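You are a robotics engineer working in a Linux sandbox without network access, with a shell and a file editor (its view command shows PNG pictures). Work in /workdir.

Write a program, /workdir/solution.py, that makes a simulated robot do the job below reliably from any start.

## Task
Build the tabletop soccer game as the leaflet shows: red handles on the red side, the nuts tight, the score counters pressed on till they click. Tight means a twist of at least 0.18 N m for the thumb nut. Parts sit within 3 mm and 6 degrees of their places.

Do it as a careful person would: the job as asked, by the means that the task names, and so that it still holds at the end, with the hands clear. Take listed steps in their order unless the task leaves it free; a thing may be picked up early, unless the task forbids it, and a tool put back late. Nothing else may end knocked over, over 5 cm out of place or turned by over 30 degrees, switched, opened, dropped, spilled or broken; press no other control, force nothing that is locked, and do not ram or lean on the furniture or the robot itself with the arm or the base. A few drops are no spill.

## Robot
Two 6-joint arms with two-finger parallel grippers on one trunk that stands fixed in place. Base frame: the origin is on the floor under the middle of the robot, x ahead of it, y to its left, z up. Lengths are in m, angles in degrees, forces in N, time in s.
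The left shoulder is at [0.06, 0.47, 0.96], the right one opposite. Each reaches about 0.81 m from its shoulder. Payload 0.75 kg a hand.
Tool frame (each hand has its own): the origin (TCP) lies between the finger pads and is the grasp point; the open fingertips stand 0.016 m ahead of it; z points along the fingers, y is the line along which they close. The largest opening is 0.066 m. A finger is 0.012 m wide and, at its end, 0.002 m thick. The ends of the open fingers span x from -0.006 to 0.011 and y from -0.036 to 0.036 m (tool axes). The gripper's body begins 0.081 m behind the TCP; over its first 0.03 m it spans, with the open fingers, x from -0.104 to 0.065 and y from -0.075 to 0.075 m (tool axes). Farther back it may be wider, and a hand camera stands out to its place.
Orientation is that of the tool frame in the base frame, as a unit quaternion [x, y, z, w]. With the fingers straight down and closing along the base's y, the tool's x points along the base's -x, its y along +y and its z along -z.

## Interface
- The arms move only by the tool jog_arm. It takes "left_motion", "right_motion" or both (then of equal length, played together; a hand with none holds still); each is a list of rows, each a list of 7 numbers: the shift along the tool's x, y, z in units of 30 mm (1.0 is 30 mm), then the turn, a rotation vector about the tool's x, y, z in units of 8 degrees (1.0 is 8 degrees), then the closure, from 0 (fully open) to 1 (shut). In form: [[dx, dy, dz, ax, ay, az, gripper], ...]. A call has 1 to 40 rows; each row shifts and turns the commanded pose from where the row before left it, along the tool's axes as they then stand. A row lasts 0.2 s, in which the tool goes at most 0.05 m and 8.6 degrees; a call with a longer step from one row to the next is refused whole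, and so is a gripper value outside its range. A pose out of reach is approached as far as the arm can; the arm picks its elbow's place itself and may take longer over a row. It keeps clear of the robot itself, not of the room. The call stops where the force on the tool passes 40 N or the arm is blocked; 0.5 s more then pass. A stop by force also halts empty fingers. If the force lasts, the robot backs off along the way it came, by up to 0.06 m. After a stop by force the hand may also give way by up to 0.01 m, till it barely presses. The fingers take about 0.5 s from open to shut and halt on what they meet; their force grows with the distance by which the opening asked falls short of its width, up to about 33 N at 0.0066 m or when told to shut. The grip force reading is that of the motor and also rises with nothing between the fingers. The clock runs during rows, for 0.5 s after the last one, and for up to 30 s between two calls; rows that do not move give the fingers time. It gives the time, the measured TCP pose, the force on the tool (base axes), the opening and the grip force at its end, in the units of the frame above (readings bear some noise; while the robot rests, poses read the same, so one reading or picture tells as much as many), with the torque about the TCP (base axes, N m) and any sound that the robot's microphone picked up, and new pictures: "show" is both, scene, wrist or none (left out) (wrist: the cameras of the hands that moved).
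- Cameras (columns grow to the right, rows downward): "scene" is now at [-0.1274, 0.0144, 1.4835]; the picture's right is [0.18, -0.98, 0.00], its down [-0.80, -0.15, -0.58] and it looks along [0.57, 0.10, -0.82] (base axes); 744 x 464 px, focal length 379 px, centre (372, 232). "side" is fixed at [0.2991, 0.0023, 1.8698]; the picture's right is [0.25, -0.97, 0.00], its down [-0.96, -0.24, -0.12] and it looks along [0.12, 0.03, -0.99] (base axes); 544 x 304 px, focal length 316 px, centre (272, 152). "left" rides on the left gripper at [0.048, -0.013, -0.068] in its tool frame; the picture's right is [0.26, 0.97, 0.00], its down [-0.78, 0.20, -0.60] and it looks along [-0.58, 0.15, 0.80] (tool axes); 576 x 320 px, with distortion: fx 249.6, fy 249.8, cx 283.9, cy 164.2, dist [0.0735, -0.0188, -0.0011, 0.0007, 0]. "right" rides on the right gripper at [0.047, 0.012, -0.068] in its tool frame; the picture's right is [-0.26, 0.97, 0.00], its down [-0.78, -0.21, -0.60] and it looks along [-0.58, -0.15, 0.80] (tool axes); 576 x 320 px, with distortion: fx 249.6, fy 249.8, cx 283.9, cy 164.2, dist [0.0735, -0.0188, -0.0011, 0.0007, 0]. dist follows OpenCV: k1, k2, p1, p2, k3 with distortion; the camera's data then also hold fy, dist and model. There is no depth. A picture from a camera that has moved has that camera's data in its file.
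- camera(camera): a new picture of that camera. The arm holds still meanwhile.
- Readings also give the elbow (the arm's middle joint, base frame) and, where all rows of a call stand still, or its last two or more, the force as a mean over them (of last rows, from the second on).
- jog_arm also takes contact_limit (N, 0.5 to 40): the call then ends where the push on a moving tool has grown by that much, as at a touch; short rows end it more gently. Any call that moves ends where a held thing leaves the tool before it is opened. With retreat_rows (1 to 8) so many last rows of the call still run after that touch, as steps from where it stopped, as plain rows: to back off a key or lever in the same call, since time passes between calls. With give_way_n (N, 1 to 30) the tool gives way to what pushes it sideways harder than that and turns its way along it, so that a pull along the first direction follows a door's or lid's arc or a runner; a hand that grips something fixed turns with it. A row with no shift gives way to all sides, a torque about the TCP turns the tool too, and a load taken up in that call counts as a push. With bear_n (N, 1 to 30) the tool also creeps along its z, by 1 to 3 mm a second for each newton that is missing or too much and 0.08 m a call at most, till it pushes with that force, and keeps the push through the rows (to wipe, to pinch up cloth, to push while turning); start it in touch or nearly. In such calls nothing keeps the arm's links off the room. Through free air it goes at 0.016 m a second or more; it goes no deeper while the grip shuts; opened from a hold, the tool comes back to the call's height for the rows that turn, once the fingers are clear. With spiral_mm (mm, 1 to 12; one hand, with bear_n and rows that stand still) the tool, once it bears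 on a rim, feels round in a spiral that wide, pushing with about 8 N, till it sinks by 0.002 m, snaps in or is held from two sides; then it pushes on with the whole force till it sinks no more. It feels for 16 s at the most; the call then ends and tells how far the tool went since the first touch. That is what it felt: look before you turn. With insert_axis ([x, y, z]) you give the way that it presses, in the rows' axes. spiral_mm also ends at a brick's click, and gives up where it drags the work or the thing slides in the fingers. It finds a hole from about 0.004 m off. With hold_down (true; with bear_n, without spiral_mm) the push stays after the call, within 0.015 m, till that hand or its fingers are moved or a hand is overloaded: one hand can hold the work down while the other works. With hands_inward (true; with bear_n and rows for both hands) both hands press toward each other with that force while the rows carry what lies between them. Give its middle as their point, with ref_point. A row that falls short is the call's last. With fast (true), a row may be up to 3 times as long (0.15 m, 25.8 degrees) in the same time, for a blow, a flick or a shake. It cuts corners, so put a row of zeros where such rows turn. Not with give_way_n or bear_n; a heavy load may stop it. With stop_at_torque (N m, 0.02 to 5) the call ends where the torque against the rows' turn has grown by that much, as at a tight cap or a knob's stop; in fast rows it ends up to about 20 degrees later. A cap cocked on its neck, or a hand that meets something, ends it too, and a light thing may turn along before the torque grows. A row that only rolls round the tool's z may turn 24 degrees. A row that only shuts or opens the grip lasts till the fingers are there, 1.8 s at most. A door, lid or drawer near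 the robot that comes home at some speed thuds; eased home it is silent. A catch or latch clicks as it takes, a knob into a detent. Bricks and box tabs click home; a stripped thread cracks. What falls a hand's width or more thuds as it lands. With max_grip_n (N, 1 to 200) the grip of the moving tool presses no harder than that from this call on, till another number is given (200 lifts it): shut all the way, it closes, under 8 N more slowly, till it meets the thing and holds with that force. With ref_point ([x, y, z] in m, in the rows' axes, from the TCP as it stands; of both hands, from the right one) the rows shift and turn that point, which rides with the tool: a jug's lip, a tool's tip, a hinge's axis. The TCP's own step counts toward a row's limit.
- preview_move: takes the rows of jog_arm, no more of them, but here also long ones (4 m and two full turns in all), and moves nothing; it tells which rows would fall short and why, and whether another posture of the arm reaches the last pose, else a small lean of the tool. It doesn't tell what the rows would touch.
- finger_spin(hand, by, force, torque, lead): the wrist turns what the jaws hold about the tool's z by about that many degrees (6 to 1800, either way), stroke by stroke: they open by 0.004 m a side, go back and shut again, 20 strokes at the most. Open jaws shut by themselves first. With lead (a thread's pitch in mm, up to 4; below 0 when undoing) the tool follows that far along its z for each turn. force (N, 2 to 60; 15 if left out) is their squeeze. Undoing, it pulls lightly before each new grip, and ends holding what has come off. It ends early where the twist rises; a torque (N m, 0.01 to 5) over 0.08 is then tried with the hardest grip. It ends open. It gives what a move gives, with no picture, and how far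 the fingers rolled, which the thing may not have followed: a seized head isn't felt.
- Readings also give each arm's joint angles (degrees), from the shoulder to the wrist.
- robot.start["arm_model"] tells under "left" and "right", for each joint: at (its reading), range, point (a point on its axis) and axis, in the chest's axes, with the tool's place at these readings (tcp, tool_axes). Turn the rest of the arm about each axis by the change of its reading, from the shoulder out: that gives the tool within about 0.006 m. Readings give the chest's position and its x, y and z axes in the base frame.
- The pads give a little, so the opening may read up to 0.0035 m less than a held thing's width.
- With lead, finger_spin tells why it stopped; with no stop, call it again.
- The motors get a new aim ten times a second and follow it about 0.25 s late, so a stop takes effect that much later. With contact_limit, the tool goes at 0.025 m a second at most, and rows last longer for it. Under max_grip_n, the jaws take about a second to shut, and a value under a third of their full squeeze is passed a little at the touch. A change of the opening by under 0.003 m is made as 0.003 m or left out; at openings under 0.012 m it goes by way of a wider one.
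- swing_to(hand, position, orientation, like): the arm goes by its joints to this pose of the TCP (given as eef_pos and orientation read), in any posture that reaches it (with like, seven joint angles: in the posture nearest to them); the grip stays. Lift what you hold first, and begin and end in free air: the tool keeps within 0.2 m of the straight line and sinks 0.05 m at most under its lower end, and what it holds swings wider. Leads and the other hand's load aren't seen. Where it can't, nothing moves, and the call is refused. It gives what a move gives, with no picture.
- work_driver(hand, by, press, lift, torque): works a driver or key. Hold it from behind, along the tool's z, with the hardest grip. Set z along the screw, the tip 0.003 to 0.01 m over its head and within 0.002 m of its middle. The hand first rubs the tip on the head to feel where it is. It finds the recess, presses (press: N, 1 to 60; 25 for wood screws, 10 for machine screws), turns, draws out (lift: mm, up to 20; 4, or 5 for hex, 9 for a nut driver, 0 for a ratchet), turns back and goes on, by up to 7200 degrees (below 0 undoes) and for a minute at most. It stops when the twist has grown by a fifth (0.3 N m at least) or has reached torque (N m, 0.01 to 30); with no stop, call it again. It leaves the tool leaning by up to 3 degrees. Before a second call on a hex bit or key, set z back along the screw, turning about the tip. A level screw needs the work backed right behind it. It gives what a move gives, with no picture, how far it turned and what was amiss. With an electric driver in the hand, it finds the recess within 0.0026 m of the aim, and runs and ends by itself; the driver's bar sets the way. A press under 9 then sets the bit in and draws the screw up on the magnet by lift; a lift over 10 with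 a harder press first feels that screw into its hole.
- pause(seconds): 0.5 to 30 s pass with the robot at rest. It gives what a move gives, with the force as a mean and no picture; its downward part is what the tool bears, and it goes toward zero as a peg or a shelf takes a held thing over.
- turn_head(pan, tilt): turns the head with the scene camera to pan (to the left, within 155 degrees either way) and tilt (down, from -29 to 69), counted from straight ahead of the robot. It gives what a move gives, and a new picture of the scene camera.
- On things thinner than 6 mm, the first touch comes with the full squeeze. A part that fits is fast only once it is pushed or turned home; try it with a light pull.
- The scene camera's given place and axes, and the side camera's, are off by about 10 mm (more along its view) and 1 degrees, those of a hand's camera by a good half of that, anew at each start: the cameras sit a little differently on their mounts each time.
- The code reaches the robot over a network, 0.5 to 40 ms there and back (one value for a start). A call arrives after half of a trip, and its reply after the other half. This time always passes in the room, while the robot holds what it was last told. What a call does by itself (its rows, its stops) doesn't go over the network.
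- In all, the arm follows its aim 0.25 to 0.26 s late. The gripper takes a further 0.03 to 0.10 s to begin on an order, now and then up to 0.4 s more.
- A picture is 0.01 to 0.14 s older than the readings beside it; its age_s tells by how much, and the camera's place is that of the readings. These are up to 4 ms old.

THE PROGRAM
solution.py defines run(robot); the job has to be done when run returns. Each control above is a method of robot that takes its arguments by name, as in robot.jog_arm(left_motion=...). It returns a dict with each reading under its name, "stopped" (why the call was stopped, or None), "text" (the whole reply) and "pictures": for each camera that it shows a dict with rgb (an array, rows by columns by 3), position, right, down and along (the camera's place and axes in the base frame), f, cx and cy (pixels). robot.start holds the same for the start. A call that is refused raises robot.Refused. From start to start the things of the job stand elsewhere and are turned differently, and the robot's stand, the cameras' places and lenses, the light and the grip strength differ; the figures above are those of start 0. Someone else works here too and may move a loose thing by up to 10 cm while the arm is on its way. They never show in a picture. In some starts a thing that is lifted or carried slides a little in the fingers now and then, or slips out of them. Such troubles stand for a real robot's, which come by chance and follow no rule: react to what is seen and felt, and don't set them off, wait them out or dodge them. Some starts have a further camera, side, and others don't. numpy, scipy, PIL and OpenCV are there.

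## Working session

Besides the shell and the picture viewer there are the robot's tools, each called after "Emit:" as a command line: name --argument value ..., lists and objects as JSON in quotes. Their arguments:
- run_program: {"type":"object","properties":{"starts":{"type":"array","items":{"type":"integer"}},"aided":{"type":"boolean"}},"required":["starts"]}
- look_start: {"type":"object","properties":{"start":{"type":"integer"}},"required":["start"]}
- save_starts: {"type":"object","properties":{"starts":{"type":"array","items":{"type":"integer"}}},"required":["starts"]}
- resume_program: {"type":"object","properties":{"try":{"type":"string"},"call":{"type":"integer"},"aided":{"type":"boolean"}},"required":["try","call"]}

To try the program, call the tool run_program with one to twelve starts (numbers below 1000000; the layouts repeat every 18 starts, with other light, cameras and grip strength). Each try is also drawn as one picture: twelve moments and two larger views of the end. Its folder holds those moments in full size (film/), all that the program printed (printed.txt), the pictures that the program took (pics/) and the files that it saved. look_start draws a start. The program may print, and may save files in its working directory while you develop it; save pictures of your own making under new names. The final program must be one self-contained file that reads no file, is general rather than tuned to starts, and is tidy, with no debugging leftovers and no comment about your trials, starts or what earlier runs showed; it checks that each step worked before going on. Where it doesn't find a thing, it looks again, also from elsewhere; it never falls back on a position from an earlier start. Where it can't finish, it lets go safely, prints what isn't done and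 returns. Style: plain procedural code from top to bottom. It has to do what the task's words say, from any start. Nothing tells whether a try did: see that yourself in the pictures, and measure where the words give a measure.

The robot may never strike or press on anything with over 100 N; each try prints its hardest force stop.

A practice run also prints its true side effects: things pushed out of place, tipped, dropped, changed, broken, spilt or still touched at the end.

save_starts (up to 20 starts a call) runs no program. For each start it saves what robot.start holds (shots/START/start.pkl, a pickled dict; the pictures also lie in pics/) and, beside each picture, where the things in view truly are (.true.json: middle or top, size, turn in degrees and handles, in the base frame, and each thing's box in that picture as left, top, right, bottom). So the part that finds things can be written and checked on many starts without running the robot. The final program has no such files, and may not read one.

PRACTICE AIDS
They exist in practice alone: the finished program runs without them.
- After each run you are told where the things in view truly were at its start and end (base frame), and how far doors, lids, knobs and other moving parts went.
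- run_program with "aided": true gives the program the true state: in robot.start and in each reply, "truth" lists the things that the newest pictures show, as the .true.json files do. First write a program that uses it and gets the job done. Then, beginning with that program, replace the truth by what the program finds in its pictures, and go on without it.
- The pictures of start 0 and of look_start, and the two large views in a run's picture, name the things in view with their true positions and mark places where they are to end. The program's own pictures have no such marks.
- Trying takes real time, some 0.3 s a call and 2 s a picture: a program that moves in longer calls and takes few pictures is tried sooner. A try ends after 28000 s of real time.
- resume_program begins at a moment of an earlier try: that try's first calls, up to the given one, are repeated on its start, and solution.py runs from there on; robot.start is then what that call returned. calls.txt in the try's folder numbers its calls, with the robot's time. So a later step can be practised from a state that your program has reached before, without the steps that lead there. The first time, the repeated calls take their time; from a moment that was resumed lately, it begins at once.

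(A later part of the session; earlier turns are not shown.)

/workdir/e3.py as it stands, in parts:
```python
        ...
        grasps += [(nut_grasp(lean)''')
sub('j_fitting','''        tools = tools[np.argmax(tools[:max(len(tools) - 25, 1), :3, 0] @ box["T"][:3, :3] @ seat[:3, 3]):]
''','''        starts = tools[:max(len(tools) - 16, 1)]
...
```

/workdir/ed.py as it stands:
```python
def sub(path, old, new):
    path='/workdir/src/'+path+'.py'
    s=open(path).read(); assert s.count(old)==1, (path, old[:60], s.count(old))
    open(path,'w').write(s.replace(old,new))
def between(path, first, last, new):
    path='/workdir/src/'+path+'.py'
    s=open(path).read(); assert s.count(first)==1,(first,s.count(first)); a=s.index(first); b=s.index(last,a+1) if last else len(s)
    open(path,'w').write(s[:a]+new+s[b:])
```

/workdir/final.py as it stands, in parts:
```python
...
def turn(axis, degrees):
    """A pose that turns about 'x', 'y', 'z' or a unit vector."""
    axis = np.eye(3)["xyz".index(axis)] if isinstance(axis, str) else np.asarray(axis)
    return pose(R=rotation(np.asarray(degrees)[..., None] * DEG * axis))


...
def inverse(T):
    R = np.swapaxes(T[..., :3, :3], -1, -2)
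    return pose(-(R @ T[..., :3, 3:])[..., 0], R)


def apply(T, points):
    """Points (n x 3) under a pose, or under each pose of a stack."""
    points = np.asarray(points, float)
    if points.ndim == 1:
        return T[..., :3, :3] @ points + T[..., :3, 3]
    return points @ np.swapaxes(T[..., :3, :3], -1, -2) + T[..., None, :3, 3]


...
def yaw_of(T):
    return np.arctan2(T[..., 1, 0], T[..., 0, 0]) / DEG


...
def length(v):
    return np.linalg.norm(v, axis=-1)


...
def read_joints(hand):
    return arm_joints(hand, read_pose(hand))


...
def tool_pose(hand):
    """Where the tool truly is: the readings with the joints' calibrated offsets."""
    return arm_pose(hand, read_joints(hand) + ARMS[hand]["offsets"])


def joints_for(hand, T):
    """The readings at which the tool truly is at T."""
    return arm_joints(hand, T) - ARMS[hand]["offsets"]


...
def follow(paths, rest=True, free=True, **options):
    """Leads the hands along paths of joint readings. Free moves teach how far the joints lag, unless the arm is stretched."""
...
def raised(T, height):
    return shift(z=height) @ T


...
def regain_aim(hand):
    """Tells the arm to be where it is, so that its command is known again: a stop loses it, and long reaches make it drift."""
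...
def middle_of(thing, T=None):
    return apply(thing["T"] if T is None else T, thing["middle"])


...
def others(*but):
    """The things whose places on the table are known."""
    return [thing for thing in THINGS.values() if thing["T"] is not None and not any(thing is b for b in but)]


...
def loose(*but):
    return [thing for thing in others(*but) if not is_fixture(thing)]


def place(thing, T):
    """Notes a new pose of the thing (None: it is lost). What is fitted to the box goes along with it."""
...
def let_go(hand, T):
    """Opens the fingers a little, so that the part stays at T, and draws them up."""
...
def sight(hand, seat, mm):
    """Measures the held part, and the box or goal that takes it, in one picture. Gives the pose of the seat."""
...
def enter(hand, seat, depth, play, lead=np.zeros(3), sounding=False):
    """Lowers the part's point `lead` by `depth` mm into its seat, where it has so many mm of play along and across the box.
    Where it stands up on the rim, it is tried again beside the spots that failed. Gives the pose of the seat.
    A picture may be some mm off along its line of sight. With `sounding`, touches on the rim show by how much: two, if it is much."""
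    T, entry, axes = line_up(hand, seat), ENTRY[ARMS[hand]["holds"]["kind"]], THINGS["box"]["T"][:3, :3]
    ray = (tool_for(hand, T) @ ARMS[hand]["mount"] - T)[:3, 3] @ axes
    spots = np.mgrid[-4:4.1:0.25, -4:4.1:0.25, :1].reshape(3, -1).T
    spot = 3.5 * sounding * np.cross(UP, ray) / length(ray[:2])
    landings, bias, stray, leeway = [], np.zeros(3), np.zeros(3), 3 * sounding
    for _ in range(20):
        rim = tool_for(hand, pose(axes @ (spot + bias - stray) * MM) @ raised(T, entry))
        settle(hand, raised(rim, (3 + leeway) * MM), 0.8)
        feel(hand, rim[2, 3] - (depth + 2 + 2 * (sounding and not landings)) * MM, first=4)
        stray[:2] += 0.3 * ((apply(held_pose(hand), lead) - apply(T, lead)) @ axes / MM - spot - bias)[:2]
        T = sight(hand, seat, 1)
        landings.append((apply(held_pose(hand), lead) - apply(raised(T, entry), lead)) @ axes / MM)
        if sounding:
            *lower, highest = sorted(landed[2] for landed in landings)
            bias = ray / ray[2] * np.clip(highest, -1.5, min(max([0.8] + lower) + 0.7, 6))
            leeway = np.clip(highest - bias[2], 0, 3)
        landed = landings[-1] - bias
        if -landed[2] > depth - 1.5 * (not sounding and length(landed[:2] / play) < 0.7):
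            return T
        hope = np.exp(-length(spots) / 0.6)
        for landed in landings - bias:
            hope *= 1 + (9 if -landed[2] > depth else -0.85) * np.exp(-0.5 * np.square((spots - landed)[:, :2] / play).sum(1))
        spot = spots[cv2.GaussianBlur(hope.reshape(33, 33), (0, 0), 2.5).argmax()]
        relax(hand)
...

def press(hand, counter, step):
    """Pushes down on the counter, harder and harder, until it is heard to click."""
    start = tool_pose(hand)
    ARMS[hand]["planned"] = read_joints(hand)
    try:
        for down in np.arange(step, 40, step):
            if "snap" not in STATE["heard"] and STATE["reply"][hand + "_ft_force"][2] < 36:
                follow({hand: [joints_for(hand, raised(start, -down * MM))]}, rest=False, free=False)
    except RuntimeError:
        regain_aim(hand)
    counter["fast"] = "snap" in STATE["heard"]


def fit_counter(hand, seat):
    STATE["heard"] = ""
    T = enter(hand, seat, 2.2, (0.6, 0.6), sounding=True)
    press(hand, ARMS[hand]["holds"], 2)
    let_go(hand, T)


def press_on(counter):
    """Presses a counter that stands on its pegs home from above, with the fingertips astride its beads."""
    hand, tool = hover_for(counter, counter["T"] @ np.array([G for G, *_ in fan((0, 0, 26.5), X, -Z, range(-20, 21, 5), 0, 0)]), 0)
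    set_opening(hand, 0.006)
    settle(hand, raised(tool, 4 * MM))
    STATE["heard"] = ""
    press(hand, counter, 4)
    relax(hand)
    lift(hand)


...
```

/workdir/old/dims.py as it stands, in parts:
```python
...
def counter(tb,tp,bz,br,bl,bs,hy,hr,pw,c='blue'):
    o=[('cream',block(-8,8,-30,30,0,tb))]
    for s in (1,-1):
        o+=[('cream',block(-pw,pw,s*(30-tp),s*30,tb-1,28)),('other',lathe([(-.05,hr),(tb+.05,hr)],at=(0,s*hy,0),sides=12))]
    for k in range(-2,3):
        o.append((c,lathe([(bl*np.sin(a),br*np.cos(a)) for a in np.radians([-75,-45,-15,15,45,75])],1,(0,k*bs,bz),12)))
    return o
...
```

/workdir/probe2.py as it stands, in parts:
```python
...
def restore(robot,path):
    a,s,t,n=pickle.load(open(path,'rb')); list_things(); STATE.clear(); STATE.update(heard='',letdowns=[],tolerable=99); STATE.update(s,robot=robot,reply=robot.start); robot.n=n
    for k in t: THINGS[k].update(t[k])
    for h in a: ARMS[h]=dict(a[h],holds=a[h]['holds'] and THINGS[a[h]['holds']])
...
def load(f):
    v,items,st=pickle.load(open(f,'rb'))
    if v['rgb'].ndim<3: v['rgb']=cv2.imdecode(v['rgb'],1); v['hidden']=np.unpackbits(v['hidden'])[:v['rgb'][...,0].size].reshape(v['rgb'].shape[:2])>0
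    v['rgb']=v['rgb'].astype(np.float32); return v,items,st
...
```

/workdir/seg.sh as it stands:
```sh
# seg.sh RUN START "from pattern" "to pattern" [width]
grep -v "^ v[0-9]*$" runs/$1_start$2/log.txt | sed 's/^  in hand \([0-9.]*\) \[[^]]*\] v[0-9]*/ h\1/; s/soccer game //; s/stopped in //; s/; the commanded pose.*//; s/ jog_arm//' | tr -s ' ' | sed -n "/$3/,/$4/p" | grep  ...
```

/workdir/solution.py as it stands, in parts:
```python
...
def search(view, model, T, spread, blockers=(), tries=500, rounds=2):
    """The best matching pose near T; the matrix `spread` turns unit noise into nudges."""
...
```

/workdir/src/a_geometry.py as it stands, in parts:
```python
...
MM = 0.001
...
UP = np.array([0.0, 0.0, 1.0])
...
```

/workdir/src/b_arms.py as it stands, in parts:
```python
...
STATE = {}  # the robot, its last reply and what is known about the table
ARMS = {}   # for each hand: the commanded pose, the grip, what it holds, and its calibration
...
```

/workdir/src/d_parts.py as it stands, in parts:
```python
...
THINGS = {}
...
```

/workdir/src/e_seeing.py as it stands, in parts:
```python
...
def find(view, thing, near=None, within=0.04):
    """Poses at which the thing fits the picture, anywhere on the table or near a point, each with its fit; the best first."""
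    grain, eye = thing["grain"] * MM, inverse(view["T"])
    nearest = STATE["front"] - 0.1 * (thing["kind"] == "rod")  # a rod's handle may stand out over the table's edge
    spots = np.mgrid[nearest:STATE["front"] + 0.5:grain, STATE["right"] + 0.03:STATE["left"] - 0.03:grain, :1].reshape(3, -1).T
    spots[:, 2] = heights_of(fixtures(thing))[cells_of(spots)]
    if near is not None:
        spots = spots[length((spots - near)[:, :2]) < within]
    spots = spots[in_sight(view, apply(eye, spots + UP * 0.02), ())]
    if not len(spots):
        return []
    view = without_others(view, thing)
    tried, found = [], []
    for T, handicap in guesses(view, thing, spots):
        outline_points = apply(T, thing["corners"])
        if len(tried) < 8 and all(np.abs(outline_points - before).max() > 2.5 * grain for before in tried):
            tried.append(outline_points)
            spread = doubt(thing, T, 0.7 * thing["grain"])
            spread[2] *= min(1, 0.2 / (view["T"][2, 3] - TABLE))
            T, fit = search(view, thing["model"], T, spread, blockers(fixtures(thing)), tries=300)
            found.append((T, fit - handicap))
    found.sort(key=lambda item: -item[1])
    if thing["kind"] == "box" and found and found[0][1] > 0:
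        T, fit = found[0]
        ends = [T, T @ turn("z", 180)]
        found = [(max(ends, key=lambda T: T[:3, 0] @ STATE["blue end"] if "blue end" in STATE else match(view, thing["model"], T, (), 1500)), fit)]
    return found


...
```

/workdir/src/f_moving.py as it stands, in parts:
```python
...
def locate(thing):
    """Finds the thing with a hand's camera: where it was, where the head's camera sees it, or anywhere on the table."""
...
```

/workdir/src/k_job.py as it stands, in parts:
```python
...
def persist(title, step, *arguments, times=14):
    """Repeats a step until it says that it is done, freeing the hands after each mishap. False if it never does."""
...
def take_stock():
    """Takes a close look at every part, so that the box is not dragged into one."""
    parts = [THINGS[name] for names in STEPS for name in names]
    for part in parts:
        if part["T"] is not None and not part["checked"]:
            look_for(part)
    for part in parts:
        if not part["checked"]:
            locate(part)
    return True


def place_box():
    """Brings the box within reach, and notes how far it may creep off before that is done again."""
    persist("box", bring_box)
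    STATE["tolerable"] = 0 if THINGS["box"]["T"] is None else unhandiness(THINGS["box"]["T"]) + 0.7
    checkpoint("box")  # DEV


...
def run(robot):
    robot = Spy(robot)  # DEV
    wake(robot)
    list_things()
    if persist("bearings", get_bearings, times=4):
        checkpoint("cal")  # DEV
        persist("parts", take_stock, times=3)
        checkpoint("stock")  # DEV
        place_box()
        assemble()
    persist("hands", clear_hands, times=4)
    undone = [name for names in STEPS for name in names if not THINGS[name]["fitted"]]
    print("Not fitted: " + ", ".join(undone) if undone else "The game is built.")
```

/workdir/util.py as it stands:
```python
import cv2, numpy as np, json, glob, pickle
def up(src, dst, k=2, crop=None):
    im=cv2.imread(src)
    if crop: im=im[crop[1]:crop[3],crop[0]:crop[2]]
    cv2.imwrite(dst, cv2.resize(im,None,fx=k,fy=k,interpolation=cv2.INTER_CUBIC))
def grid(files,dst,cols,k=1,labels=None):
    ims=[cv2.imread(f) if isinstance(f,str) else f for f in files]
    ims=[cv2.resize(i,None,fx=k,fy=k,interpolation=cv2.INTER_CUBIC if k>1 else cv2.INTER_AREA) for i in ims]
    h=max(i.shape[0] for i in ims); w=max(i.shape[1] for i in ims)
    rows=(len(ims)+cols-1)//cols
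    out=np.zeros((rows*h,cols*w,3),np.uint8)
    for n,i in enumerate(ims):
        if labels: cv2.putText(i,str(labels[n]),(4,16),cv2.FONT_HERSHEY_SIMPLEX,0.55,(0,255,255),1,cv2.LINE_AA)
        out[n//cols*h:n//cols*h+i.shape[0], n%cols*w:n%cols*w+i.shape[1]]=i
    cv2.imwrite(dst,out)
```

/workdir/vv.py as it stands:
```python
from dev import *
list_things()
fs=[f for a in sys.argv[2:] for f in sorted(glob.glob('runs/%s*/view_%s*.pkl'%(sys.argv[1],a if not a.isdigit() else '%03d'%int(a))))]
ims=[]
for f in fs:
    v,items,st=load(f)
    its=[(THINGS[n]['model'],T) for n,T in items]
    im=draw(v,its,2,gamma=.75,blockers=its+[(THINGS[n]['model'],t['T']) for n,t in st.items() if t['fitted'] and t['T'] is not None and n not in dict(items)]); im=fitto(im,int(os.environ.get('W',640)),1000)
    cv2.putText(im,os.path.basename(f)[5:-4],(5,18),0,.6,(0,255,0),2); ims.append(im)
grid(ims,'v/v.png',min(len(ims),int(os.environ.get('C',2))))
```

```bash
cd /workdir; n=$(grep -n "plan red counter" runs/047_start129/log.txt | head -1 | cut -d: -f1); tail -n +$n runs/047_start129/log.txt | grep -v "^ v\|settle\|way round" | cut -c1-190 | head -130
```

```text
plan red counter right 9.8 0.0 2 0 w28 (374.9 -235.0 755.5 yaw -7.4 tilt 90.0) False
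  hover 1.33 [-0.4  0.3  0.3  0.2 -0.4 -0.4]
    feel 0.7/2 0.1/1 -0.7/3 -0.5/4 0.2/2 -0.3/3 drift [-0.8 -0.5]
  lower [-0.8 -0.7 -1.1]
  down [-0.8 -0.7 -1.1 -0.  -0.  -0.1] [0.7, 0.4, 2.8]
  shut 0.0272 [2.2, 0.8, 10.8]
    feel 0.6/1 0.1/2 1.8/6 drift [1.9 0.7]
  lower [1.4 0.1 1. ]
  set down
   TRUE 2241 red score counter [ 0.39 -0.24  0.76] 169.0 90 moved 61
look red counter 1.26 (377.3 -234.1 755.3 yaw 59.3 tilt 89.8)
    seen box 1.64 (396.5 34.3 739.7 yaw 82.6 tilt 0.2) [-1. -0. -0.]
look box 1.64 (396.5 34.3 739.7 yaw 82.6 tilt 0.2)
seating red counter: across 141.4 above -77.8
plan red counter right 4.7 0.0 40 50 w60 (358.2 -260.2 747.8 yaw -37.4 tilt 0.0) False
  hover 1.15 [-0.3  0.2 -0.6  0.2  0.5 -0.2]
    feel -0.7/2 -0.6/3 -0.3/2 0.1/4 0.6/2 0.9/3 0.6/3 -0.3/3 drift [0.3 0.4]
  lower [-0.2  0.7  0.2]
  down [-0.2  0.7  0.2 -0.2  0.3 -0.4] [-8.0, -3.6, 3.2]
  shut 0.0595 [-6.5, -3.6, 4.0]
    feel -0.2/3 0.1/7 2.1/11 drift [1.5 1.4]
  lower [1.8 1.2 0.6]
  set down
   TRUE 2288 red score counter [ 0.36 -0.26  0.76] 143.0 0 moved 38
look red counter 1.2 (360.2 -259.0 747.2 yaw -36.6 tilt 0.4)
    seen box 1.68 (397.2 34.3 739.9 yaw 82.5 tilt 0.1) [ 1. -0. -0.]
look box 1.68 (397.2 34.3 739.9 yaw 82.5 tilt 0.1)
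seating red counter: across 166.7 above -66.5
plan red counter right 0.0 0.0 0 0 w16 (378.3 -108.5 814.0 yaw -97.5 tilt 0.0) True
  hover 1.2 [ 0.   1.3 -0.3 -0.3 -0.1 -0. ]
    feel 1.2/3 0.8/2 0.1/2 0.2/3 0.5/3 -0.3/2 drift [-0.7 -0.4]
  lower [-1.  -0.1 -0.6]
  down [-1.  -0.1 -0.6  0.   0.2 -0. ] [2.6, 1.4, 2.2]
  shut 0.015 [2.3, 1.3, 7.7]
  in hand 1.17 [ 0.2 -0.  -0.8 -0.6  0.6  0.2] v260  goal 1.86 [-0.1 -0.3  4.2  0.  -0.5  0.1]
  in hand 1.2 [-0.  -0.1  0.9 -0.3  0.4  0. ] v262  goal 1.71 [-0.3 -0.1 -0.4  0.   0.   0. ]
    feel 0.2/2 -0.3/3 -0.2/2 0.0/3 1.2/3 0.9/2 0.9/6 2.4/10 drift [0.5 0.4]
  in hand 1.2 [ 0.   0.   0.1 -0.2  0.3  0. ] v264  goal 1.54 [ 0.6  1.1  0.5 -0.   0.   0.4]
  try [ 3.2 -1.5] landed [ 3.5 -3.7 -3.4] bias [ 0.4  0.8 -1.5] [ 0.2 -0.8 -0.5]
    press 2 [0.9, 1.5, 12.5] [0.3 0.6 0. ]
    press 4 [0.9, 1.0, 15.0] [ 0.6  1.  -0.1]
    press 6 [1.0, 0.7, 18.7] [ 0.9  1.3 -0.1]
    press 8 [-0.9, -0.4, 17.9] [ 0.9  1.4 -0.1]
    press 10 [-0.1, -0.3, 19.4] [ 1.5  1.9 -0.5]
    press 12 [-0.5, -0.4, 19.3] [ 1.9  2.3 -0.6]
    press 14 [-0.9, -0.7, 22.4] [ 2.3  2.9 -0.6]
    press 16 [-1.8, -0.1, 23.4] [ 2.4  3.  -0.7]
    press 18 [-2.0, -1.5, 25.7] [ 2.5  2.9 -0.8]
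    press 20 [-3.1, -3.3, 27.1] [ 2.5  3.  -0.8]
    press 22 [-3.0, -3.6, 26.3] [ 3.2  3.6 -1.3]
    press 24 [-3.7, -4.6, 28.8] [ 3.3  3.6 -1.4]
    press 26 [-2.9, -3.8, 30.8] [ 3.9  4.4 -1.8]
    press 28 [-4.8, -4.3, 27.4] [ 4.4  4.6 -2.5]
    press 30 [-4.9, -5.4, 29.5] [ 4.7  5.  -2.9]
    press 32 [-5.3, -6.3, 31.4] [ 5.   5.3 -3.2]
    press 34 [-5.5, -7.4, 30.6] [ 5.3  5.7 -3.7]
    press 36 [-5.2, -6.2, 31.0] [ 5.3  6.  -4.2]
    press 38 [-5.5, -7.9, 33.6] [ 5.4  6.2 -4.7]
   TRUE 2357 red score counter [ 0.38 -0.1   0.83] -98.0 24 moved 115
   TRUE 2358 red score counter [ 0.39 -0.08  0.76] 93.0 180 moved 68
look red counter 0.57 (378.2 -107.9 818.2 yaw -97.0 tilt 0.5)
    seen box 1.56 (396.0 35.2 740.0 yaw 82.7 tilt 0.1) [-1.  1. -0.]
look red counter 0.82 (378.2 -107.9 818.2 yaw -97.0 tilt 0.5)
    forget red counter (378.2 -107.9 818.2 yaw -97.0 tilt 0.5)
look red counter 0.58 (357.6 -138.9 822.0 yaw 71.2 tilt 90.0)
look red counter 0.71 (357.6 -138.9 822.0 yaw 71.2 tilt 90.0)
    forget red counter (357.6 -138.9 822.0 yaw 71.2 tilt 90.0)
    seen red counter 1.03 (367.8 -59.0 822.1 yaw -95.4 tilt 177.9) 
look red counter 0.77 (367.8 -59.0 822.1 yaw -95.4 tilt 177.9)
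    seen red counter 1.01 (372.9 -76.5 808.7 yaw -91.8 tilt 161.5) [  3. -14. -13.]
look red counter 1.01 (372.9 -76.5 808.7 yaw -91.8 tilt 161.5)
seating red counter: across 52.5 above -44.5
plan red counter right 20.4 6.1 26 50 w60 (375.7 -233.5 755.9 yaw 144.0 tilt 90.0) False
   TRUE 2406 red keeper rod [ 0.4  -0.06  0.79] 83.0 11 moved 4
  hover 0.86 [ 12.6  -4.3  -7.9 -44.1   8.7  14.2]
red counter: it isn't where it was
   TRUE 2413 red keeper rod [ 0.4  -0.06  0.79] 82.0 41 moved 6
    seen red counter 0.99 (394.6 -86.1 800.6 yaw -173.0 tilt 96.2) [24.  1.  4.]
look red counter 0.99 (394.6 -86.1 800.6 yaw -173.0 tilt 96.2)
    seen box 1.47 (397.1 35.8 739.6 yaw 82.8 tilt 0.1) [ 1. -0. -0.]
look red counter 0.76 (394.6 -86.1 800.6 yaw -173.0 tilt 96.2)
    forget red counter (394.6 -86.1 800.6 yaw -173.0 tilt 96.2)
look red counter 0.81 (442.3 -152.8 768.4 yaw -90.8 tilt 165.1)
look red counter 0.71 (442.3 -152.8 768.4 yaw -90.8 tilt 165.1)
    seen board 1.8 (493.5 -299.5 738.1 yaw -89.6 tilt 0.8) [ 5. -1. -1.]
    forget red counter (442.3 -152.8 768.4 yaw -90.8 tilt 165.1)
red counter: it isn't to be seen
red counter: it isn't to be seen
    seen red counter 0.94 (771.8 -88.3 769.3 yaw 109.6 tilt 160.4) [-20.   7.   2.]
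look red counter 0.94 (771.8 -88.3 769.3 yaw 109.6 tilt 160.4)
    seen red counter 0.93 (772.3 -89.3 770.5 yaw 106.5 tilt 160.8) [ 1. -1.  1.]
look red counter 0.93 (772.3 -89.3 770.5 yaw 106.5 tilt 160.8)
seating red counter: across 394.8 above -81.8
plan red counter left inf inf 161 0 w60 (377.8 -108.1 814.0 yaw -97.4 tilt 0.0) True
  shove [1. 0. 0.] inf
red counter: no grasp reaches it
    seen red counter 0.93 (780.4 -89.2 767.3 yaw 101.3 tilt 166.6) [10. -1. -4.]
look red counter 0.93 (780.4 -89.2 767.3 yaw 101.3 tilt 166.6)
    seen box 1.58 (397.0 35.0 739.8 yaw 82.6 tilt 0.1) [ 0.  0. -0.]
look box 1.58 (397.0 35.0 739.8 yaw 82.6 tilt 0.1)
seating red counter: across 402.0 above -85.8
plan red counter left inf inf 167 0 w60 (378.3 -107.8 814.0 yaw -97.4 tilt 0.0) True
  shove [1. 0. 0.] inf
red counter: no grasp reaches it
look red counter 0.94 (780.0 -89.2 766.6 yaw 101.7 tilt 165.3)
    seen box 1.45 (397.4 35.0 740.1 yaw 82.7 tilt 0.1) [0. 0. 0.]
look box 1.45 (397.4 35.0 740.1 yaw 82.7 tilt 0.1)
seating red counter: across 400.6 above -86.7
plan red counter left inf inf 165 0 w60 (379.1 -107.8 814.0 yaw -97.3 tilt 0.0) True
  shove [1. 0. 0.] inf
red counter: no grasp reaches it
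look red counter 0.78 (780.0 -89.2 766.6 yaw 101.7 tilt 165.3)
    seen red counter 1.08 (793.6 -86.9 767.1 yaw 99.7 tilt 143.5) [8. 4. 3.]
look red counter 1.08 (793.6 -86.9 767.1 yaw 99.7 tilt 143.5)
    seen box 1.45 (397.6 35.3 740.2 yaw 82.6 tilt 0.1) [0. 0. 0.]
look box 1.45 (397.6 35.3 740.2 yaw 82.6 tilt 0.1)
seating red counter: across 415.4 above -82.9
plan red counter left inf inf 143 0 w60 (379.1 -107.5 814.0 yaw -97.4 tilt 0.0) True
  shove [1. 0. 0.] inf
red counter: no grasp reaches it
look red counter 1.04 (793.3 -87.0 766.5 yaw 99.3 tilt 140.7)
    seen box 1.53 (396.9 35.5 739.7 yaw 82.6 tilt 0.1) [-1.  0. -0.]
look box 1.53 (396.9 35.5 739.7 yaw 82.6 tilt 0.1)
seating red counter: across 416.1 above -82.3
plan red counter left inf inf 141 0 w60 (378.3 -107.3 814.0 yaw -97.4 tilt 0.0) True
  shove [1. 0. 0.] inf
red counter: no grasp reaches it
look red counter 1.04 (793.4 -86.5 766.4 yaw 99.8 tilt 139.8)
    seen box 1.65 (397.4 35.0 740.1 yaw 82.7 tilt 0.3) [ 0. -1.  0.]
look box 1.65 (397.4 35.0 740.1 yaw 82.7 tilt 0.3)
```

```bash
cd /workdir; cp old/final_045.py solution.py; cat > st_sound.py <<'E'
import re,glob,numpy as np
np.set_printoptions(precision=1,suppress=True,linewidth=200)
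def vec(s): return np.array([float(x) for x in s.split()])
first={'nut':[],'counter':[]}; odd=[]; presses=[]
for f in sorted(glob.glob('runs/04[2347]_start*/log.txt')):
    kind=None; seq=[]; pr=[]; snap=False
    def flush():
        global seq,pr,snap
        if seq and kind in first:
            first[kind].append(seq[0][2])
            if seq[0][2]<-1.5 or len(seq)==1: odd.append((f[5:-8],kind,[s.round(1).tolist() for s in seq[:5]],len(seq)))
        if pr: presses.append((f[5:-8],len(seq),snap,pr[-1][0],max(p[1] for p in pr),max(np.hypot(*p[2][:2]) for p in pr),pr[-1][2][2],max([0]+[np.hypot(*p[2][:2]) for p in pr if p[2][2]>-2])))
        seq=[]; pr=[]; snap=False
    for l in open(f):
        if l.startswith('plan ') or l.startswith('seating'):
            flush(); kind='nut' if ' nut' in l else 'counter' if 'counter' in l else None
        m=re.search(r'try \[(.*?)\] landed \[(.*?)\] bias \[(.*?)\]',l)
        if m: seq.append(vec(m[2])+vec(m[3]))
        m=re.search(r'press (\d+) \[.*, (.*?)\] \[(.*?)\]',l)
        if m: pr.append((int(m[1]),float(m[2]),vec(m[3])))
        if 'snap' in l: snap=True
    flush()
for k in first: print(k,len(first[k]),np.percentile(first[k],[0,1,5,25,50,75,95,99,100]))
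for o in odd: print(*o)
P=[p for p in presses if p[2]]
print('snapped',len(P),'of',len(presses))
for i,n in ((3,'down'),(4,'force'),(5,'drift'),(6,'sunk'),(7,'drift before sinking')): print(n,np.percentile([p[i] for p in P],[0,5,25,50,75,95,100]))
for p in presses:
    if not p[2] or p[5]>4: print(p[:5],np.array(p[5:]))
E
python st_sound.py
```

```text
nut 196 [-2.  -1.3 -0.7  0.   0.4  0.9  1.9  2.5  3.3]
counter 93 [-5.4 -4.9 -3.  -0.9 -0.5  0.4  2.   3.1  3.7]
042_start36 nut [[-0.7, -4.7, -2.0], [2.3, -1.2, -1.3], [0.5, -0.9, -4.4]] 3
042_start36 counter [[4.1, -2.2, -2.0], [0.1, 0.7, -7.4]] 2
042_start52 counter [[-3.0, 3.2, -2.3], [-0.7, -0.5, -5.5]] 2
043_start58 nut [[-0.5, 2.0, -1.7], [-0.2, -0.3, -5.2]] 2
043_start62 counter [[-0.4, -0.8, -4.5]] 1
043_start64 counter [[-1.2, -0.6, -1.9], [0.6, -0.5, -6.7]] 2
044_start76 counter [[-1.5, -2.5, -1.8], [0.9, 0.7, -2.5], [0.5, -0.1, -5.7]] 3
044_start83 counter [[-2.0, -0.7, -4.4]] 1
047_start127 counter [[-0.6, -0.1, -5.4]] 1
047_start129 counter [[3.9, -2.9, -4.9]] 1
047_start130 counter [[-0.5, -0.1, -4.1]] 1
047_start141 counter [[3.9, -0.6, -1.6], [0.4, 0.1, -6.4]] 2
snapped 92 of 93
down [ 6. 10. 12. 14. 16. 20. 26.]
force [12.9 14.2 17.1 19.1 21.6 26.  30.1]
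drift [0.4 0.6 1.1 1.6 2.  2.6 3.2]
sunk [-7.9 -4.5 -3.6 -2.9 -2.3 -1.4 -1.1]
drift before sinking [0.  0.  0.3 0.9 1.5 2.2 2.6]
('047_start129', 1, False, 38, 33.6) [ 8.2 -4.7  5.9]
```

```bash
cd /workdir; W=620 python vv.py 047_start129 261 263 265 266; n=$(grep -n "plan nut 4" runs/047_start126/log.txt | head -1 | cut -d: -f1); tail -n +$((n-3)) runs/047_start126/log.txt | grep -v "^ v\|settle\|way round\|box 1\.\|seating" | cut -c1-150 | head -70
```

```text
look nut 4 1.8 (703.2 -211.1 744.9 yaw 0.0 tilt 40.5)
plan nut 4 right 12.4 1.0 40 18 w27 (624.7 -307.2 761.4 yaw 178.5 tilt 90.0) False
  hover 1.26 [ 0.2  0.5  0.9  0.2  0.9 -0.2]
    feel 2.0/3 2.5/2 2.7/2 2.2/2 -0.3/3 0.4/4 drift [-1.3  0.1]
  lower [-1.6 -0.6  0.4]
  down [-1.6 -0.6  0.4  0.2  0.4 -0.1] [-7.7, -3.3, 3.6]
  shut 0.0256 [-7.5, -2.7, 2.6]
    feel 1.8/6 3.8/6 5.8/7 drift [0.3 0. ]
  lower [1.4 0.4 6. ]
    feel 2.0/6 3.9/9 drift [ 0.1 -0.1]
  lower [-0.3 -0.4  6.4]
    feel 1.9/8 3.8/12 drift [0.2 0. ]
  lower [-0.8 -0.4  6.5]
  set down
   TRUE 2161 thumb nut [ 0.63 -0.3   0.76] 0.0 90 moved 114
    seen nut 4 1.45 (637.9 -307.7 762.6 yaw -177.7 tilt 89.6) [13. -1.  1.]
look nut 4 1.45 (637.9 -307.7 762.6 yaw -177.7 tilt 89.6)
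plan nut 4 right 7.1 0.2 38 60 w27 (500.0 83.0 820.0 yaw -151.5 tilt 0.0) False
  hover 1.28 [-0.1  0.2 -0.8 -0.6  0.  -0.6]
  down [-2.1  7.3 11.2 -0.1 -0.3  0.6] [-14.4, -1.7, 11.2]
nut 4: the fingers don't get down beside it
look nut 4 1.31 (637.8 -307.6 761.8 yaw 179.7 tilt 90.2)
look nut 4 1.26 (637.8 -307.6 761.8 yaw 179.7 tilt 90.2)
    forget nut 4 (637.8 -307.6 761.8 yaw 179.7 tilt 90.2)
look nut 4 1.12 (373.4 -122.7 753.4 yaw -96.5 tilt 94.3)
look nut 4 1.08 (373.4 -122.7 753.4 yaw -96.5 tilt 94.3)
    forget nut 4 (373.4 -122.7 753.4 yaw -96.5 tilt 94.3)
    seen nut 4 1.41 (635.9 -302.1 772.2 yaw -119.9 tilt 148.3) 
look nut 4 1.23 (635.9 -302.1 772.2 yaw -119.9 tilt 148.3)
    seen nut 4 1.35 (639.8 -306.0 758.1 yaw -82.2 tilt 90.5) [ 2. -0. -8.]
look nut 4 1.35 (639.8 -306.0 758.1 yaw -82.2 tilt 90.5)
plan nut 4 right 8.2 0.3 36 60 w27 (498.8 0.9 820.0 yaw 88.2 tilt 0.0) False
  hover 1.65 [-1.2 -2.6  1.9  1.1  0.   0.6]
  down [ 0.8  5.3  7.3  0.5 -0.6  0.2] [-7.5, -2.9, 3.6]
nut 4: the fingers don't get down beside it
look nut 4 1.58 (638.8 -308.1 761.7 yaw -0.2 tilt 90.2)
plan nut 4 right 8.3 0.2 10 0 w27 (380.4 -327.7 760.7 yaw -120.5 tilt 90.0) False
  hover 1.52 [-0.1 -0.9 -1.1  1.8  0.   0.7]
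  down [ 0.7  0.6  5.5  0.1 -0.5  0.4] [-10.1, -1.9, 1.2]
nut 4: the fingers don't get down beside it
look nut 4 1.55 (638.6 -309.0 760.4 yaw -178.2 tilt 89.7)
plan nut 4 right 8.4 0.2 14 10 w27 (379.9 -327.9 760.4 yaw -120.6 tilt 90.0) False
  hover 1.56 [-0.1  1.8  0.7  0.5 -0.   0.8]
  down [ 2.4 -1.2  5.3  0.  -0.6  0.2] [5.0, 0.9, 0.9]
nut 4: the fingers don't get down beside it
look nut 4 1.43 (638.5 -307.1 761.0 yaw 176.8 tilt 90.8)
plan nut 4 right 9.9 0.5 39 60 w27 (499.5 56.1 820.0 yaw -166.6 tilt 0.0) False
  hover 1.28 [ 0.3 -0.4 -0.1  0.5  0.  -0.4]
  down [-0.4  6.3  8.8 -0.1 -0.3  0.4] [-0.1, 3.1, 4.3]
nut 4: the fingers don't get down beside it
look nut 4 1.27 (638.8 -307.5 761.4 yaw -179.9 tilt 90.3)
    seen nut 4 1.41 (639.4 -306.5 759.2 yaw 159.6 tilt 85.9) [ 0.  1. -2.]
look nut 4 1.41 (639.4 -306.5 759.2 yaw 159.6 tilt 85.9)
plan nut 4 right 9.4 0.6 30 60 w27 (497.7 0.3 820.0 yaw -91.7 tilt 0.0) False
  hover 1.55 [-1.7 -2.4  2.  -3.7 -0.1 -0.5]
  down [-0.5  5.8  8.2 -0.1 -0.2  1. ] [7.2, 6.9, 8.5]
nut 4: the fingers don't get down beside it
look nut 4 1.4 (638.3 -308.1 760.7 yaw -179.9 tilt 90.2)
plan nut 4 right 9.3 0.5 30 30 w27 (434.5 -329.3 761.0 yaw -120.4 tilt 90.0) False
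  hover 1.22 [-0.2 -0.2 -1.  -0.4 -0.  -0. ]
    feel 0.9/2 1.3/2 -0.1/2 1.7/1 3.2/4 drift [1.8 1. ]
  lower [1.7 0.7 5.2]
    feel 0.3/3 -0.9/3 0.4/2 2.2/4 3.6/7 drift [0.2 0.9]
  lower [-0.9  0.7  4.8]
    feel 0.7/2 0.3/2 1.1/2 1.8/3 3.8/6 drift [-0.1  0.6]
  lower [-0.9 -0.8  5.1]
  down [-0.9 -0.8  5.1  0.2  0.4  0.2] [-10.2, -2.8, 5.8]
nut 4: the fingers don't get down beside it
look nut 4 1.56 (638.7 -308.2 761.2 yaw -175.9 tilt 89.7)
plan nut 4 right 9.3 0.8 41 40 w27 (541.8 -332.1 761.0 yaw 88.3 tilt 90.0) False
```

View /workdir/v/v.png

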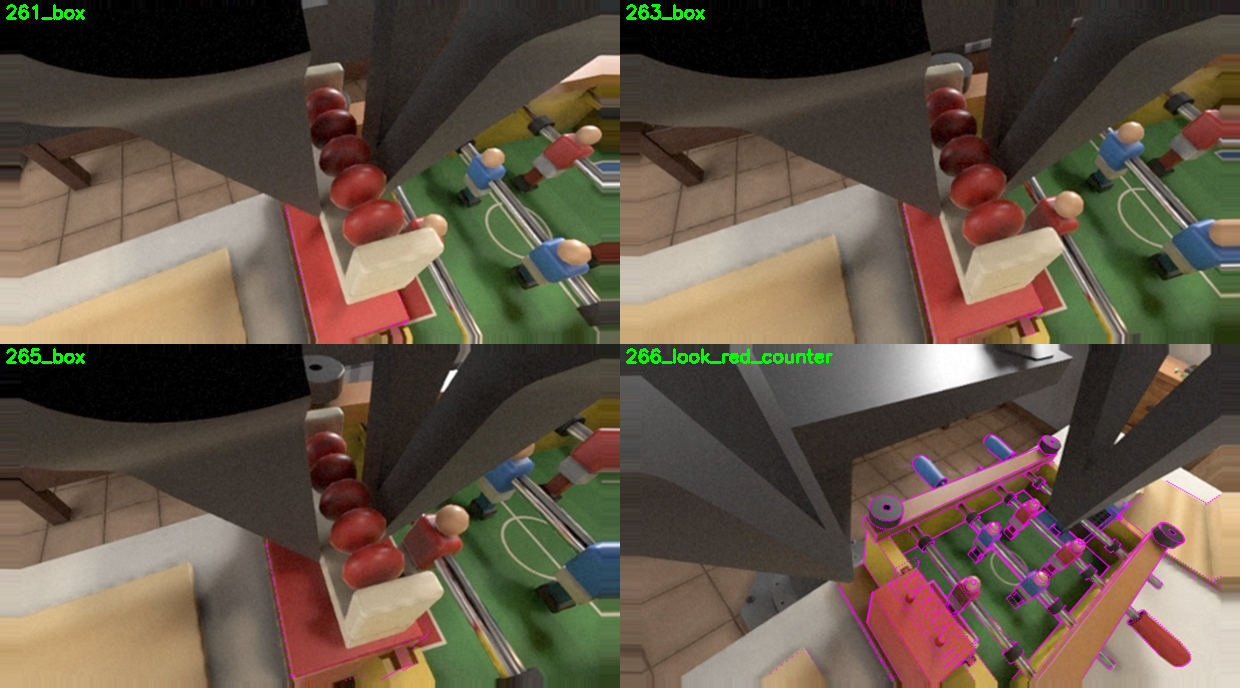

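```bash
cd /workdir; python - <<'E'
from dev import *
out=[]
for d in sorted(glob.glob('runs/04[347]_start*')):
    cks=sorted(glob.glob(d+'/ck_*.pkl'),key=os.path.getmtime); row=[]
    for tag in ('stock','rail_2','nut_1','red_counter'):
        f=d+'/ck_%s.pkl'%tag
        if os.path.exists(f):
            t=pickle.load(open(f,'rb'))[2]; row.append('/'.join('None' if t[n]['T'] is None else '%.0f'%yaw_of(t[n]['T']) for n in ('board','rack')))
    out.append('%s %s'%(d[5:],' '.join(row)))
for i in range(0,len(out),2): print('%-62s'%out[i],*out[i+1:i+2])
E
grep -n "seen board" runs/047_start126/log.txt | head; ls runs/047_start126 | grep "nut_4" | sed -n 1,14p | tr '\n' ' '
```

```text
043_start55 -90/-86 -90/-86 -90/-86 -90/-86                    043_start56 -91/-78 -90/-78 -91/-78 -90/-78
043_start58 -91/-81 -90/-81 -91/-81 -91/-82                    043_start59 -91/-88 -90/-87 -90/-88 -90/-88
043_start60 -90/-85 -90/-85 -90/-85 -90/-85                    043_start61 -90/-105 -90/-104 -91/-104 -91/-104
043_start62 -89/-90 -89/-90 -89/-90 -89/-90                    043_start63 90/-81 90/-81 90/-81
043_start64 90/-91 90/-92 90/-91 90/-92                        043_start66 -85/-95 -85/-95 -85/-95 -85/-95
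043_start67 -91/-90 -90/-90 -90/-90 -90/-90                    043_start69 90/-100 90/-99 89/-99 90/-100
044_start72 -89/-89 -89/-89 -90/-89 -89/-89                    044_start73 90/-86 90/-86 90/-86 90/-87
044_start74 89/-78 90/-78 90/-78 90/-78                        044_start75 90/-83 90/-83 90/-83 90/-83
044_start76 -90/-81 -90/-81 -91/-81 -91/-82                    044_start77 -90/-88 -90/-88 -90/-88 -90/-88
044_start80 91/-90 91/-90 92/-90 91/-90                        044_start81 -90/-81 -90/-81 -90/-81 -90/-81
044_start83 91/-90 91/-90 92/-90 91/-90                        044_start85 -90/-90 -91/-90 -90/-90 -90/-90
044_start86 -89/-99 -89/-99 -89/-99 -90/-98                    044_start89 -88/-98 -88/-98 -88/-98 -88/-98
047_start123 -90/-100 -90/-100 -90/-100 -91/-100               047_start126 91/-89 91/-89 91/-89 91/-89
047_start127 -90/-86 -90/-86 -90/-86 -90/-86                   047_start129 -90/-83 -90/-83 -90/-83
047_start130 89/-81 89/-81 89/-81 89/-81                       047_start131 -90/-87 -89/-87 -90/-87 -90/-87
047_start134 -89/-90 -89/-90 -89/-90 -89/-90                   047_start135 -90/-81 -90/-81 -90/-81 -90/-81
047_start137 92/-90 91/-90 91/-90 92/-90                       047_start139 -90/-90 -91/-90 -90/-90 -91/-90
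047_start141 90/-100 90/-100 89/-100 90/-100                   047_start143 92/-98 92/-98 92/-98 92/-98
9:    seen board 1.74 (535.4 -252.9 740.0 yaw 90.5 tilt 0.3) [ 1. -2. -0.]
928:    seen board 1.7 (539.5 -253.3 741.7 yaw 91.3 tilt 0.6) [7. 2. 2.]
943:    seen board 1.48 (545.4 -252.7 740.3 yaw 91.3 tilt 0.3) [ 6.  1. -1.]
ck_nut_4.pkl view_008_look_nut_4.pkl view_009_look_nut_4.pkl view_011_look_nut_4.pkl view_012_look_nut_4.pkl view_013_sweep_nut_4.pkl view_014_sweep_nut_4.pkl view_015_sweep_nut_4.pkl view_016_sweep_nut_4.pkl view_017_look_nut_4.pkl view_213_look_nut_4.pkl view_214_hover_nut_4.pkl view_215_hand_nut_4.pkl view_216_look_nut_4.pkl 
```

```bash
cd /workdir; python - <<'E'
from ed import *
sub('k_job','''        if not part["checked"]:
            locate(part)
    return True
''','''        if not part["checked"]:
            locate(part)
    return True


def orient_board():
    """The board looks much the same both ways round, but its ridges are on the side where the rails lie."""
    board, rails = THINGS["board"], [middle_of(part) for part in loose() if part["kind"] == "rail"]
    if board["T"] is not None and rails and apply(inverse(board["T"]), np.mean(rails, 0))[0] < 0:
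        place(board, board["T"] @ turn("z", 180))
''')
sub('k_job','''        persist("parts", take_stock, times=3)
''','''        persist("parts", take_stock, times=3)
        orient_board()
''')
sub('j_fitting','''    A picture may be some mm off along its line of sight. With `sounding`, touches on the rim show by how much: two, if it is much."""''',
'''    A picture may be some mm off along its line of sight. With `sounding`, touches on the rim show by how much: two, if it is much.
    The first is made well to the side of that line, where the part can't go in, however low it seems to land."""''')
sub('j_fitting','''    spot = 3.5 * sounding * np.cross(UP, ray) / length(ray[:2])
    landings, bias, stray, leeway = [], np.zeros(3), np.zeros(3), 3 * sounding
''','''    sideways = np.cross(UP, ray) / length(ray[:2])
    spot, landings, bias, stray, leeway = 3.5 * sounding * sideways, [], np.zeros(3), np.zeros(3), 3 * sounding
''')
sub('j_fitting','''            bias = ray / ray[2] * np.clip(highest, -1.5, min(max([0.8] + lower) + 0.7, 6))
''','''            rim_met = np.abs(np.dot(landings, sideways)).max() > 2.6
            bias = ray / ray[2] * np.clip(highest, -6 if rim_met else -1.5, min(max([0.8] + lower) + 0.7, 6))
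''')
between('j_fitting','def press(hand, counter, step):','def press_on(counter):','''def press(hand, counter, step):
    """Pushes down on the counter, harder and harder, until it is heard to click. False if it slides off sideways instead."""
    start, held = tool_pose(hand), True
    ARMS[hand]["planned"] = read_joints(hand)
    try:
        for down in np.arange(step, 40, step):
            if held and "snap" not in STATE["heard"] and STATE["reply"][hand + "_ft_force"][2] < 36:
                follow({hand: [joints_for(hand, raised(start, -down * MM))]}, rest=False, free=False)
                held = length((tool_pose(hand) - start)[:2, 3]) < 4 * MM
                print("    press", down, STATE["reply"][hand + "_ft_force"], ((tool_pose(hand) - start)[:3, 3] / MM).round(1))  # DEV
    except RuntimeError:
        regain_aim(hand)
    counter["fast"] = "snap" in STATE["heard"]
    return held or counter["fast"]


def fit_counter(hand, seat):
    STATE["heard"] = ""
    T = enter(hand, seat, 2.2, (0.6, 0.6), sounding=True)
    if not press(hand, ARMS[hand]["holds"], 2):
        raise RuntimeError("it isn't on its pegs")
    let_go(hand, T)


''')
sub('e_seeing','spots = np.mgrid[nearest:STATE["front"] + 0.5:grain,','spots = np.mgrid[nearest:STATE["front"] + 0.44:grain,')
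E
python - <<'E'
from dev import *
class R: start={}
o=[]
for f in sorted(glob.glob('runs/04[2347]_start*/ck_stock.pkl')):
    restore(R,f); orient_board(); b=THINGS['board']
    o.append('%s:%.0f(%.0f|%.0f)'%(f.split('start')[1].split('/')[0],yaw_of(b['T']),1000*np.mean([apply(inverse(b['T']),middle_of(p))[0] for p in loose() if p['kind']=='rail']),1000*(max(apply(p['T'],p['anchor'])[0] for p in others())-STATE['front'])))
print(' '.join(o))
E
sh seg.sh 047 143 "checkpoint cal" "checkpoint stock" 110 | grep -v "^ v\|way round" | head -50; grep -n -B7 "nut 2: the fingers haven't" runs/047_start131/log.txt | cut -c1-150; grep -n -B6 "box: the fingers" runs/047_start126/log.txt | cut -c1-150;  grep -n "^drag\|^aside" runs/047_start126/log.txt | cut -c1-150
```

```text
36:-89(76|371) 37:-90(78|366) 38:-90(86|358) 39:-90(82|374) 40:-90(74|337) 45:-90(94|326) 47:-88(86|334) 49:-90(74|362) 50:-89(76|368) 51:-90(75|356) 52:-79(77|293) 53:-88(86|382) 55:-90(78|365) 56:-91(85|362) 58:-91(76|335) 59:-91(82|376) 60:-90(95|379) 61:-90(76|364) 62:-89(80|330) 63:-90(91|328) 64:-90(74|371) 66:-85(75|325) 67:-91(77|357) 69:-90(75|356) 72:-89(74|299) 73:-90(77|367) 74:-91(85|360) 75:-90(81|376) 76:-90(74|337) 77:-90(87|376) 80:-89(80|392) 81:-90(93|330) 83:-89(82|336) 85:-90(75|361) 86:-89(79|372) 89:-88(82|363) 123:-90(74|359) 126:-89(76|370) 127:-90(78|365) 129:-90(81|375) 130:-91(75|337) 131:-90(87|378) 134:-89(81|337) 135:-90(93|332) 137:-88(84|340) 139:-90(73|361) 141:-90(75|343) 143:-88(83|368)
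== checkpoint cal call 59 clock 150.4 cpu 37
look red goal 0.71 (604.9 -223.5 747.5 yaw 37.5 tilt 96.0)
 seen board 1.47 (539.0 -247.6 739.8 yaw 92.2 tilt 0.1) [-2. 2. -0.]
 seen rail 1 1.7 (587.6 -364.4 755.3 yaw 6.3 tilt 0.6) [-9. 2. 1.]
 seen nut 4 1.61 (688.8 -249.2 750.0 yaw 180.0 tilt 30.6) 
 seen red goal 1.6 (635.8 -219.3 745.9 yaw 173.8 tilt 1.8) [-25. 10. 19.]
look red goal 1.6 (635.8 -219.3 745.9 yaw 173.8 tilt 1.8)
 seen blue goal 1.58 (532.5 -208.2 746.6 yaw -87.9 tilt 3.6) [-4. 0. -1.]
 seen rail 2 1.64 (543.7 -297.7 753.8 yaw 1.4 tilt 1.8) [-5. 4. 6.]
 seen nut 1 1.54 (705.4 -163.5 737.9 yaw 7.3 tilt 2.0) [-4. 2. -2.]
 seen red goal 1.62 (635.8 -216.7 746.9 yaw 174.5 tilt 0.4) [-0. 1. 1.]
look red goal 1.62 (635.8 -216.7 746.9 yaw 174.5 tilt 0.4)
look red keeper rod 0.84 (427.5 53.7 790.5 yaw 174.9 tilt 4.2)
 seen box 1.58 (559.6 78.4 739.8 yaw -91.1 tilt 0.1) [ 0. -0. -0.]
look red keeper rod 0.84 (427.5 53.7 790.5 yaw 174.9 tilt 4.2)
 seen red counter 1.31 (433.5 -111.1 753.0 yaw -54.9 tilt 92.4) [-3. 2. 3.]
 forget red keeper rod (427.5 53.7 790.5 yaw 174.9 tilt 4.2)
 seen blue keeper rod 1.37 (553.1 431.2 795.8 yaw -97.9 tilt 8.3) [ 0. -3. -2.]
look blue keeper rod 1.37 (553.1 431.2 795.8 yaw -97.9 tilt 8.3)
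 seen rack 1.6 (532.7 408.1 741.2 yaw -98.2 tilt 0.2) [3. 6. 1.]
 seen red striker rod 1.21 (537.5 323.7 797.3 yaw -98.3 tilt 0.8) [-1. 0. -1.]
 seen blue striker rod 1.31 (560.1 484.3 795.3 yaw -98.0 tilt 1.2) [-2. -2. -3.]
look blue striker rod 1.31 (560.1 484.3 795.3 yaw -98.0 tilt 1.2)
 seen nut 2 1.69 (680.1 -111.4 744.1 yaw 97.5 tilt 42.6) [-3. -3. -3.]
look nut 2 1.69 (680.1 -111.4 744.1 yaw 97.5 tilt 42.6)
 seen nut 3 1.63 (587.9 -139.6 746.7 yaw -7.6 tilt 3.2) [-0. 1. -1.]
look nut 3 1.63 (587.9 -139.6 746.7 yaw -7.6 tilt 3.2)
 seen blue counter 1.27 (365.2 -257.2 755.8 yaw 135.1 tilt 90.9) [ 1. 1. -4.]
look blue counter 1.27 (365.2 -257.2 755.8 yaw 135.1 tilt 90.9)
look red keeper rod 0.76 (429.9 53.5 790.4 yaw 174.9 tilt 4.5)
look red keeper rod 0.85 (429.9 53.5 790.4 yaw 174.9 tilt 4.5)
 forget red keeper rod (429.9 53.5 790.4 yaw 174.9 tilt 4.5)
== checkpoint stock call 196 clock 539.3 cpu 133
516- v156
517-  nut left 5 1.71 (447.3 20.8 821.7 yaw 71.3 tilt 2.1)
518-    settle 3 13.4 1.13
519-   TRUE 1190 red keeper rod [0.35 0.24 0.79] -91.0 11 moved 7
520-   TRUE 1190 red striker rod [0.35 0.11 0.79] -91.0 8 moved 6
521-   TRUE 1190 top rail [0.45 0.14 0.81] 89.0 0 moved 5
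522-   TRUE 1190 top rail [0.29 0.14 0.81] -91.0 0 moved 6
523:nut 2: the fingers haven't closed on it
--
526-    seen box 1.49 (369.0 144.4 740.0 yaw -90.4 tilt 0.1) [ 3. -4.  0.]
527-look box 1.49 (369.0 144.4 740.0 yaw -90.4 tilt 0.1)
528- v158
529-seating nut 2: across 0.3 above 2.6
530- v159
531-  nut left 10 1.56 (449.1 18.4 821.8 yaw 71.3 tilt 0.3)
532-    settle 3 9.0 0.91
533:nut 2: the fingers haven't closed on it
72-    feel -1.6/3 -0.3/2 0.2/3 0.3/2 1.3/3 1.2/3 2.6/4 3.8/6 drift [1.1 2.8]
73-  lower [1.3 1.4 9.7]
74-    settle 1 0.7 0.10
75-    feel 1.0/3 0.6/3 0.3/3 0.8/3 1.3/3 1.7/4 2.9/4 4.3/6 drift [0.6 3.4]
76-  lower [-1.1  0.9  9.9]
77-  down [-1.1  0.9  9.9  0.8 -0.1 -0.2] [-4.0, -3.2, 6.4]
78:box: the fingers don't get down beside it
61:drag to (490.0 80.0 740.0 yaw 74.0 tilt 0.0) 30 reach 0.625 ['blue counter']
64:aside blue counter right 1.9 35 30 w60 (415.6 -222.2 755.9 yaw -58.5 tilt 90.0)
81:drag to (480.0 80.0 740.0 yaw 74.0 tilt 0.0) 29 reach 0.617 ['blue counter']
84:aside blue counter right 2.5 5 10 w28 (414.9 -208.0 755.9 yaw -149.6 tilt 90.0)
102:drag to (475.0 80.0 740.0 yaw 74.0 tilt 0.0) 29 reach 0.613 ['nut 1']
105:aside nut 1 right 0.7 2 0 w27 (402.2 -160.0 748.0 yaw -149.6 tilt 0.0)
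120:drag to (475.0 80.0 740.0 yaw 74.0 tilt 0.0) 29 reach 0.613 []
142:drag to (450.0 80.0 740.0 yaw 82.0 tilt 0.0) 31 reach 0.614 []
156:drag to (425.0 60.0 740.0 yaw 90.0 tilt 0.0) 31 reach 0.602 ['red counter']
159:aside red counter right 10.9 37 40 w60 (426.5 -273.3 748.4 yaw -98.5 tilt 0.0)
177:drag to (425.0 60.0 740.0 yaw 90.0 tilt 0.0) 31 reach 0.602 []
```

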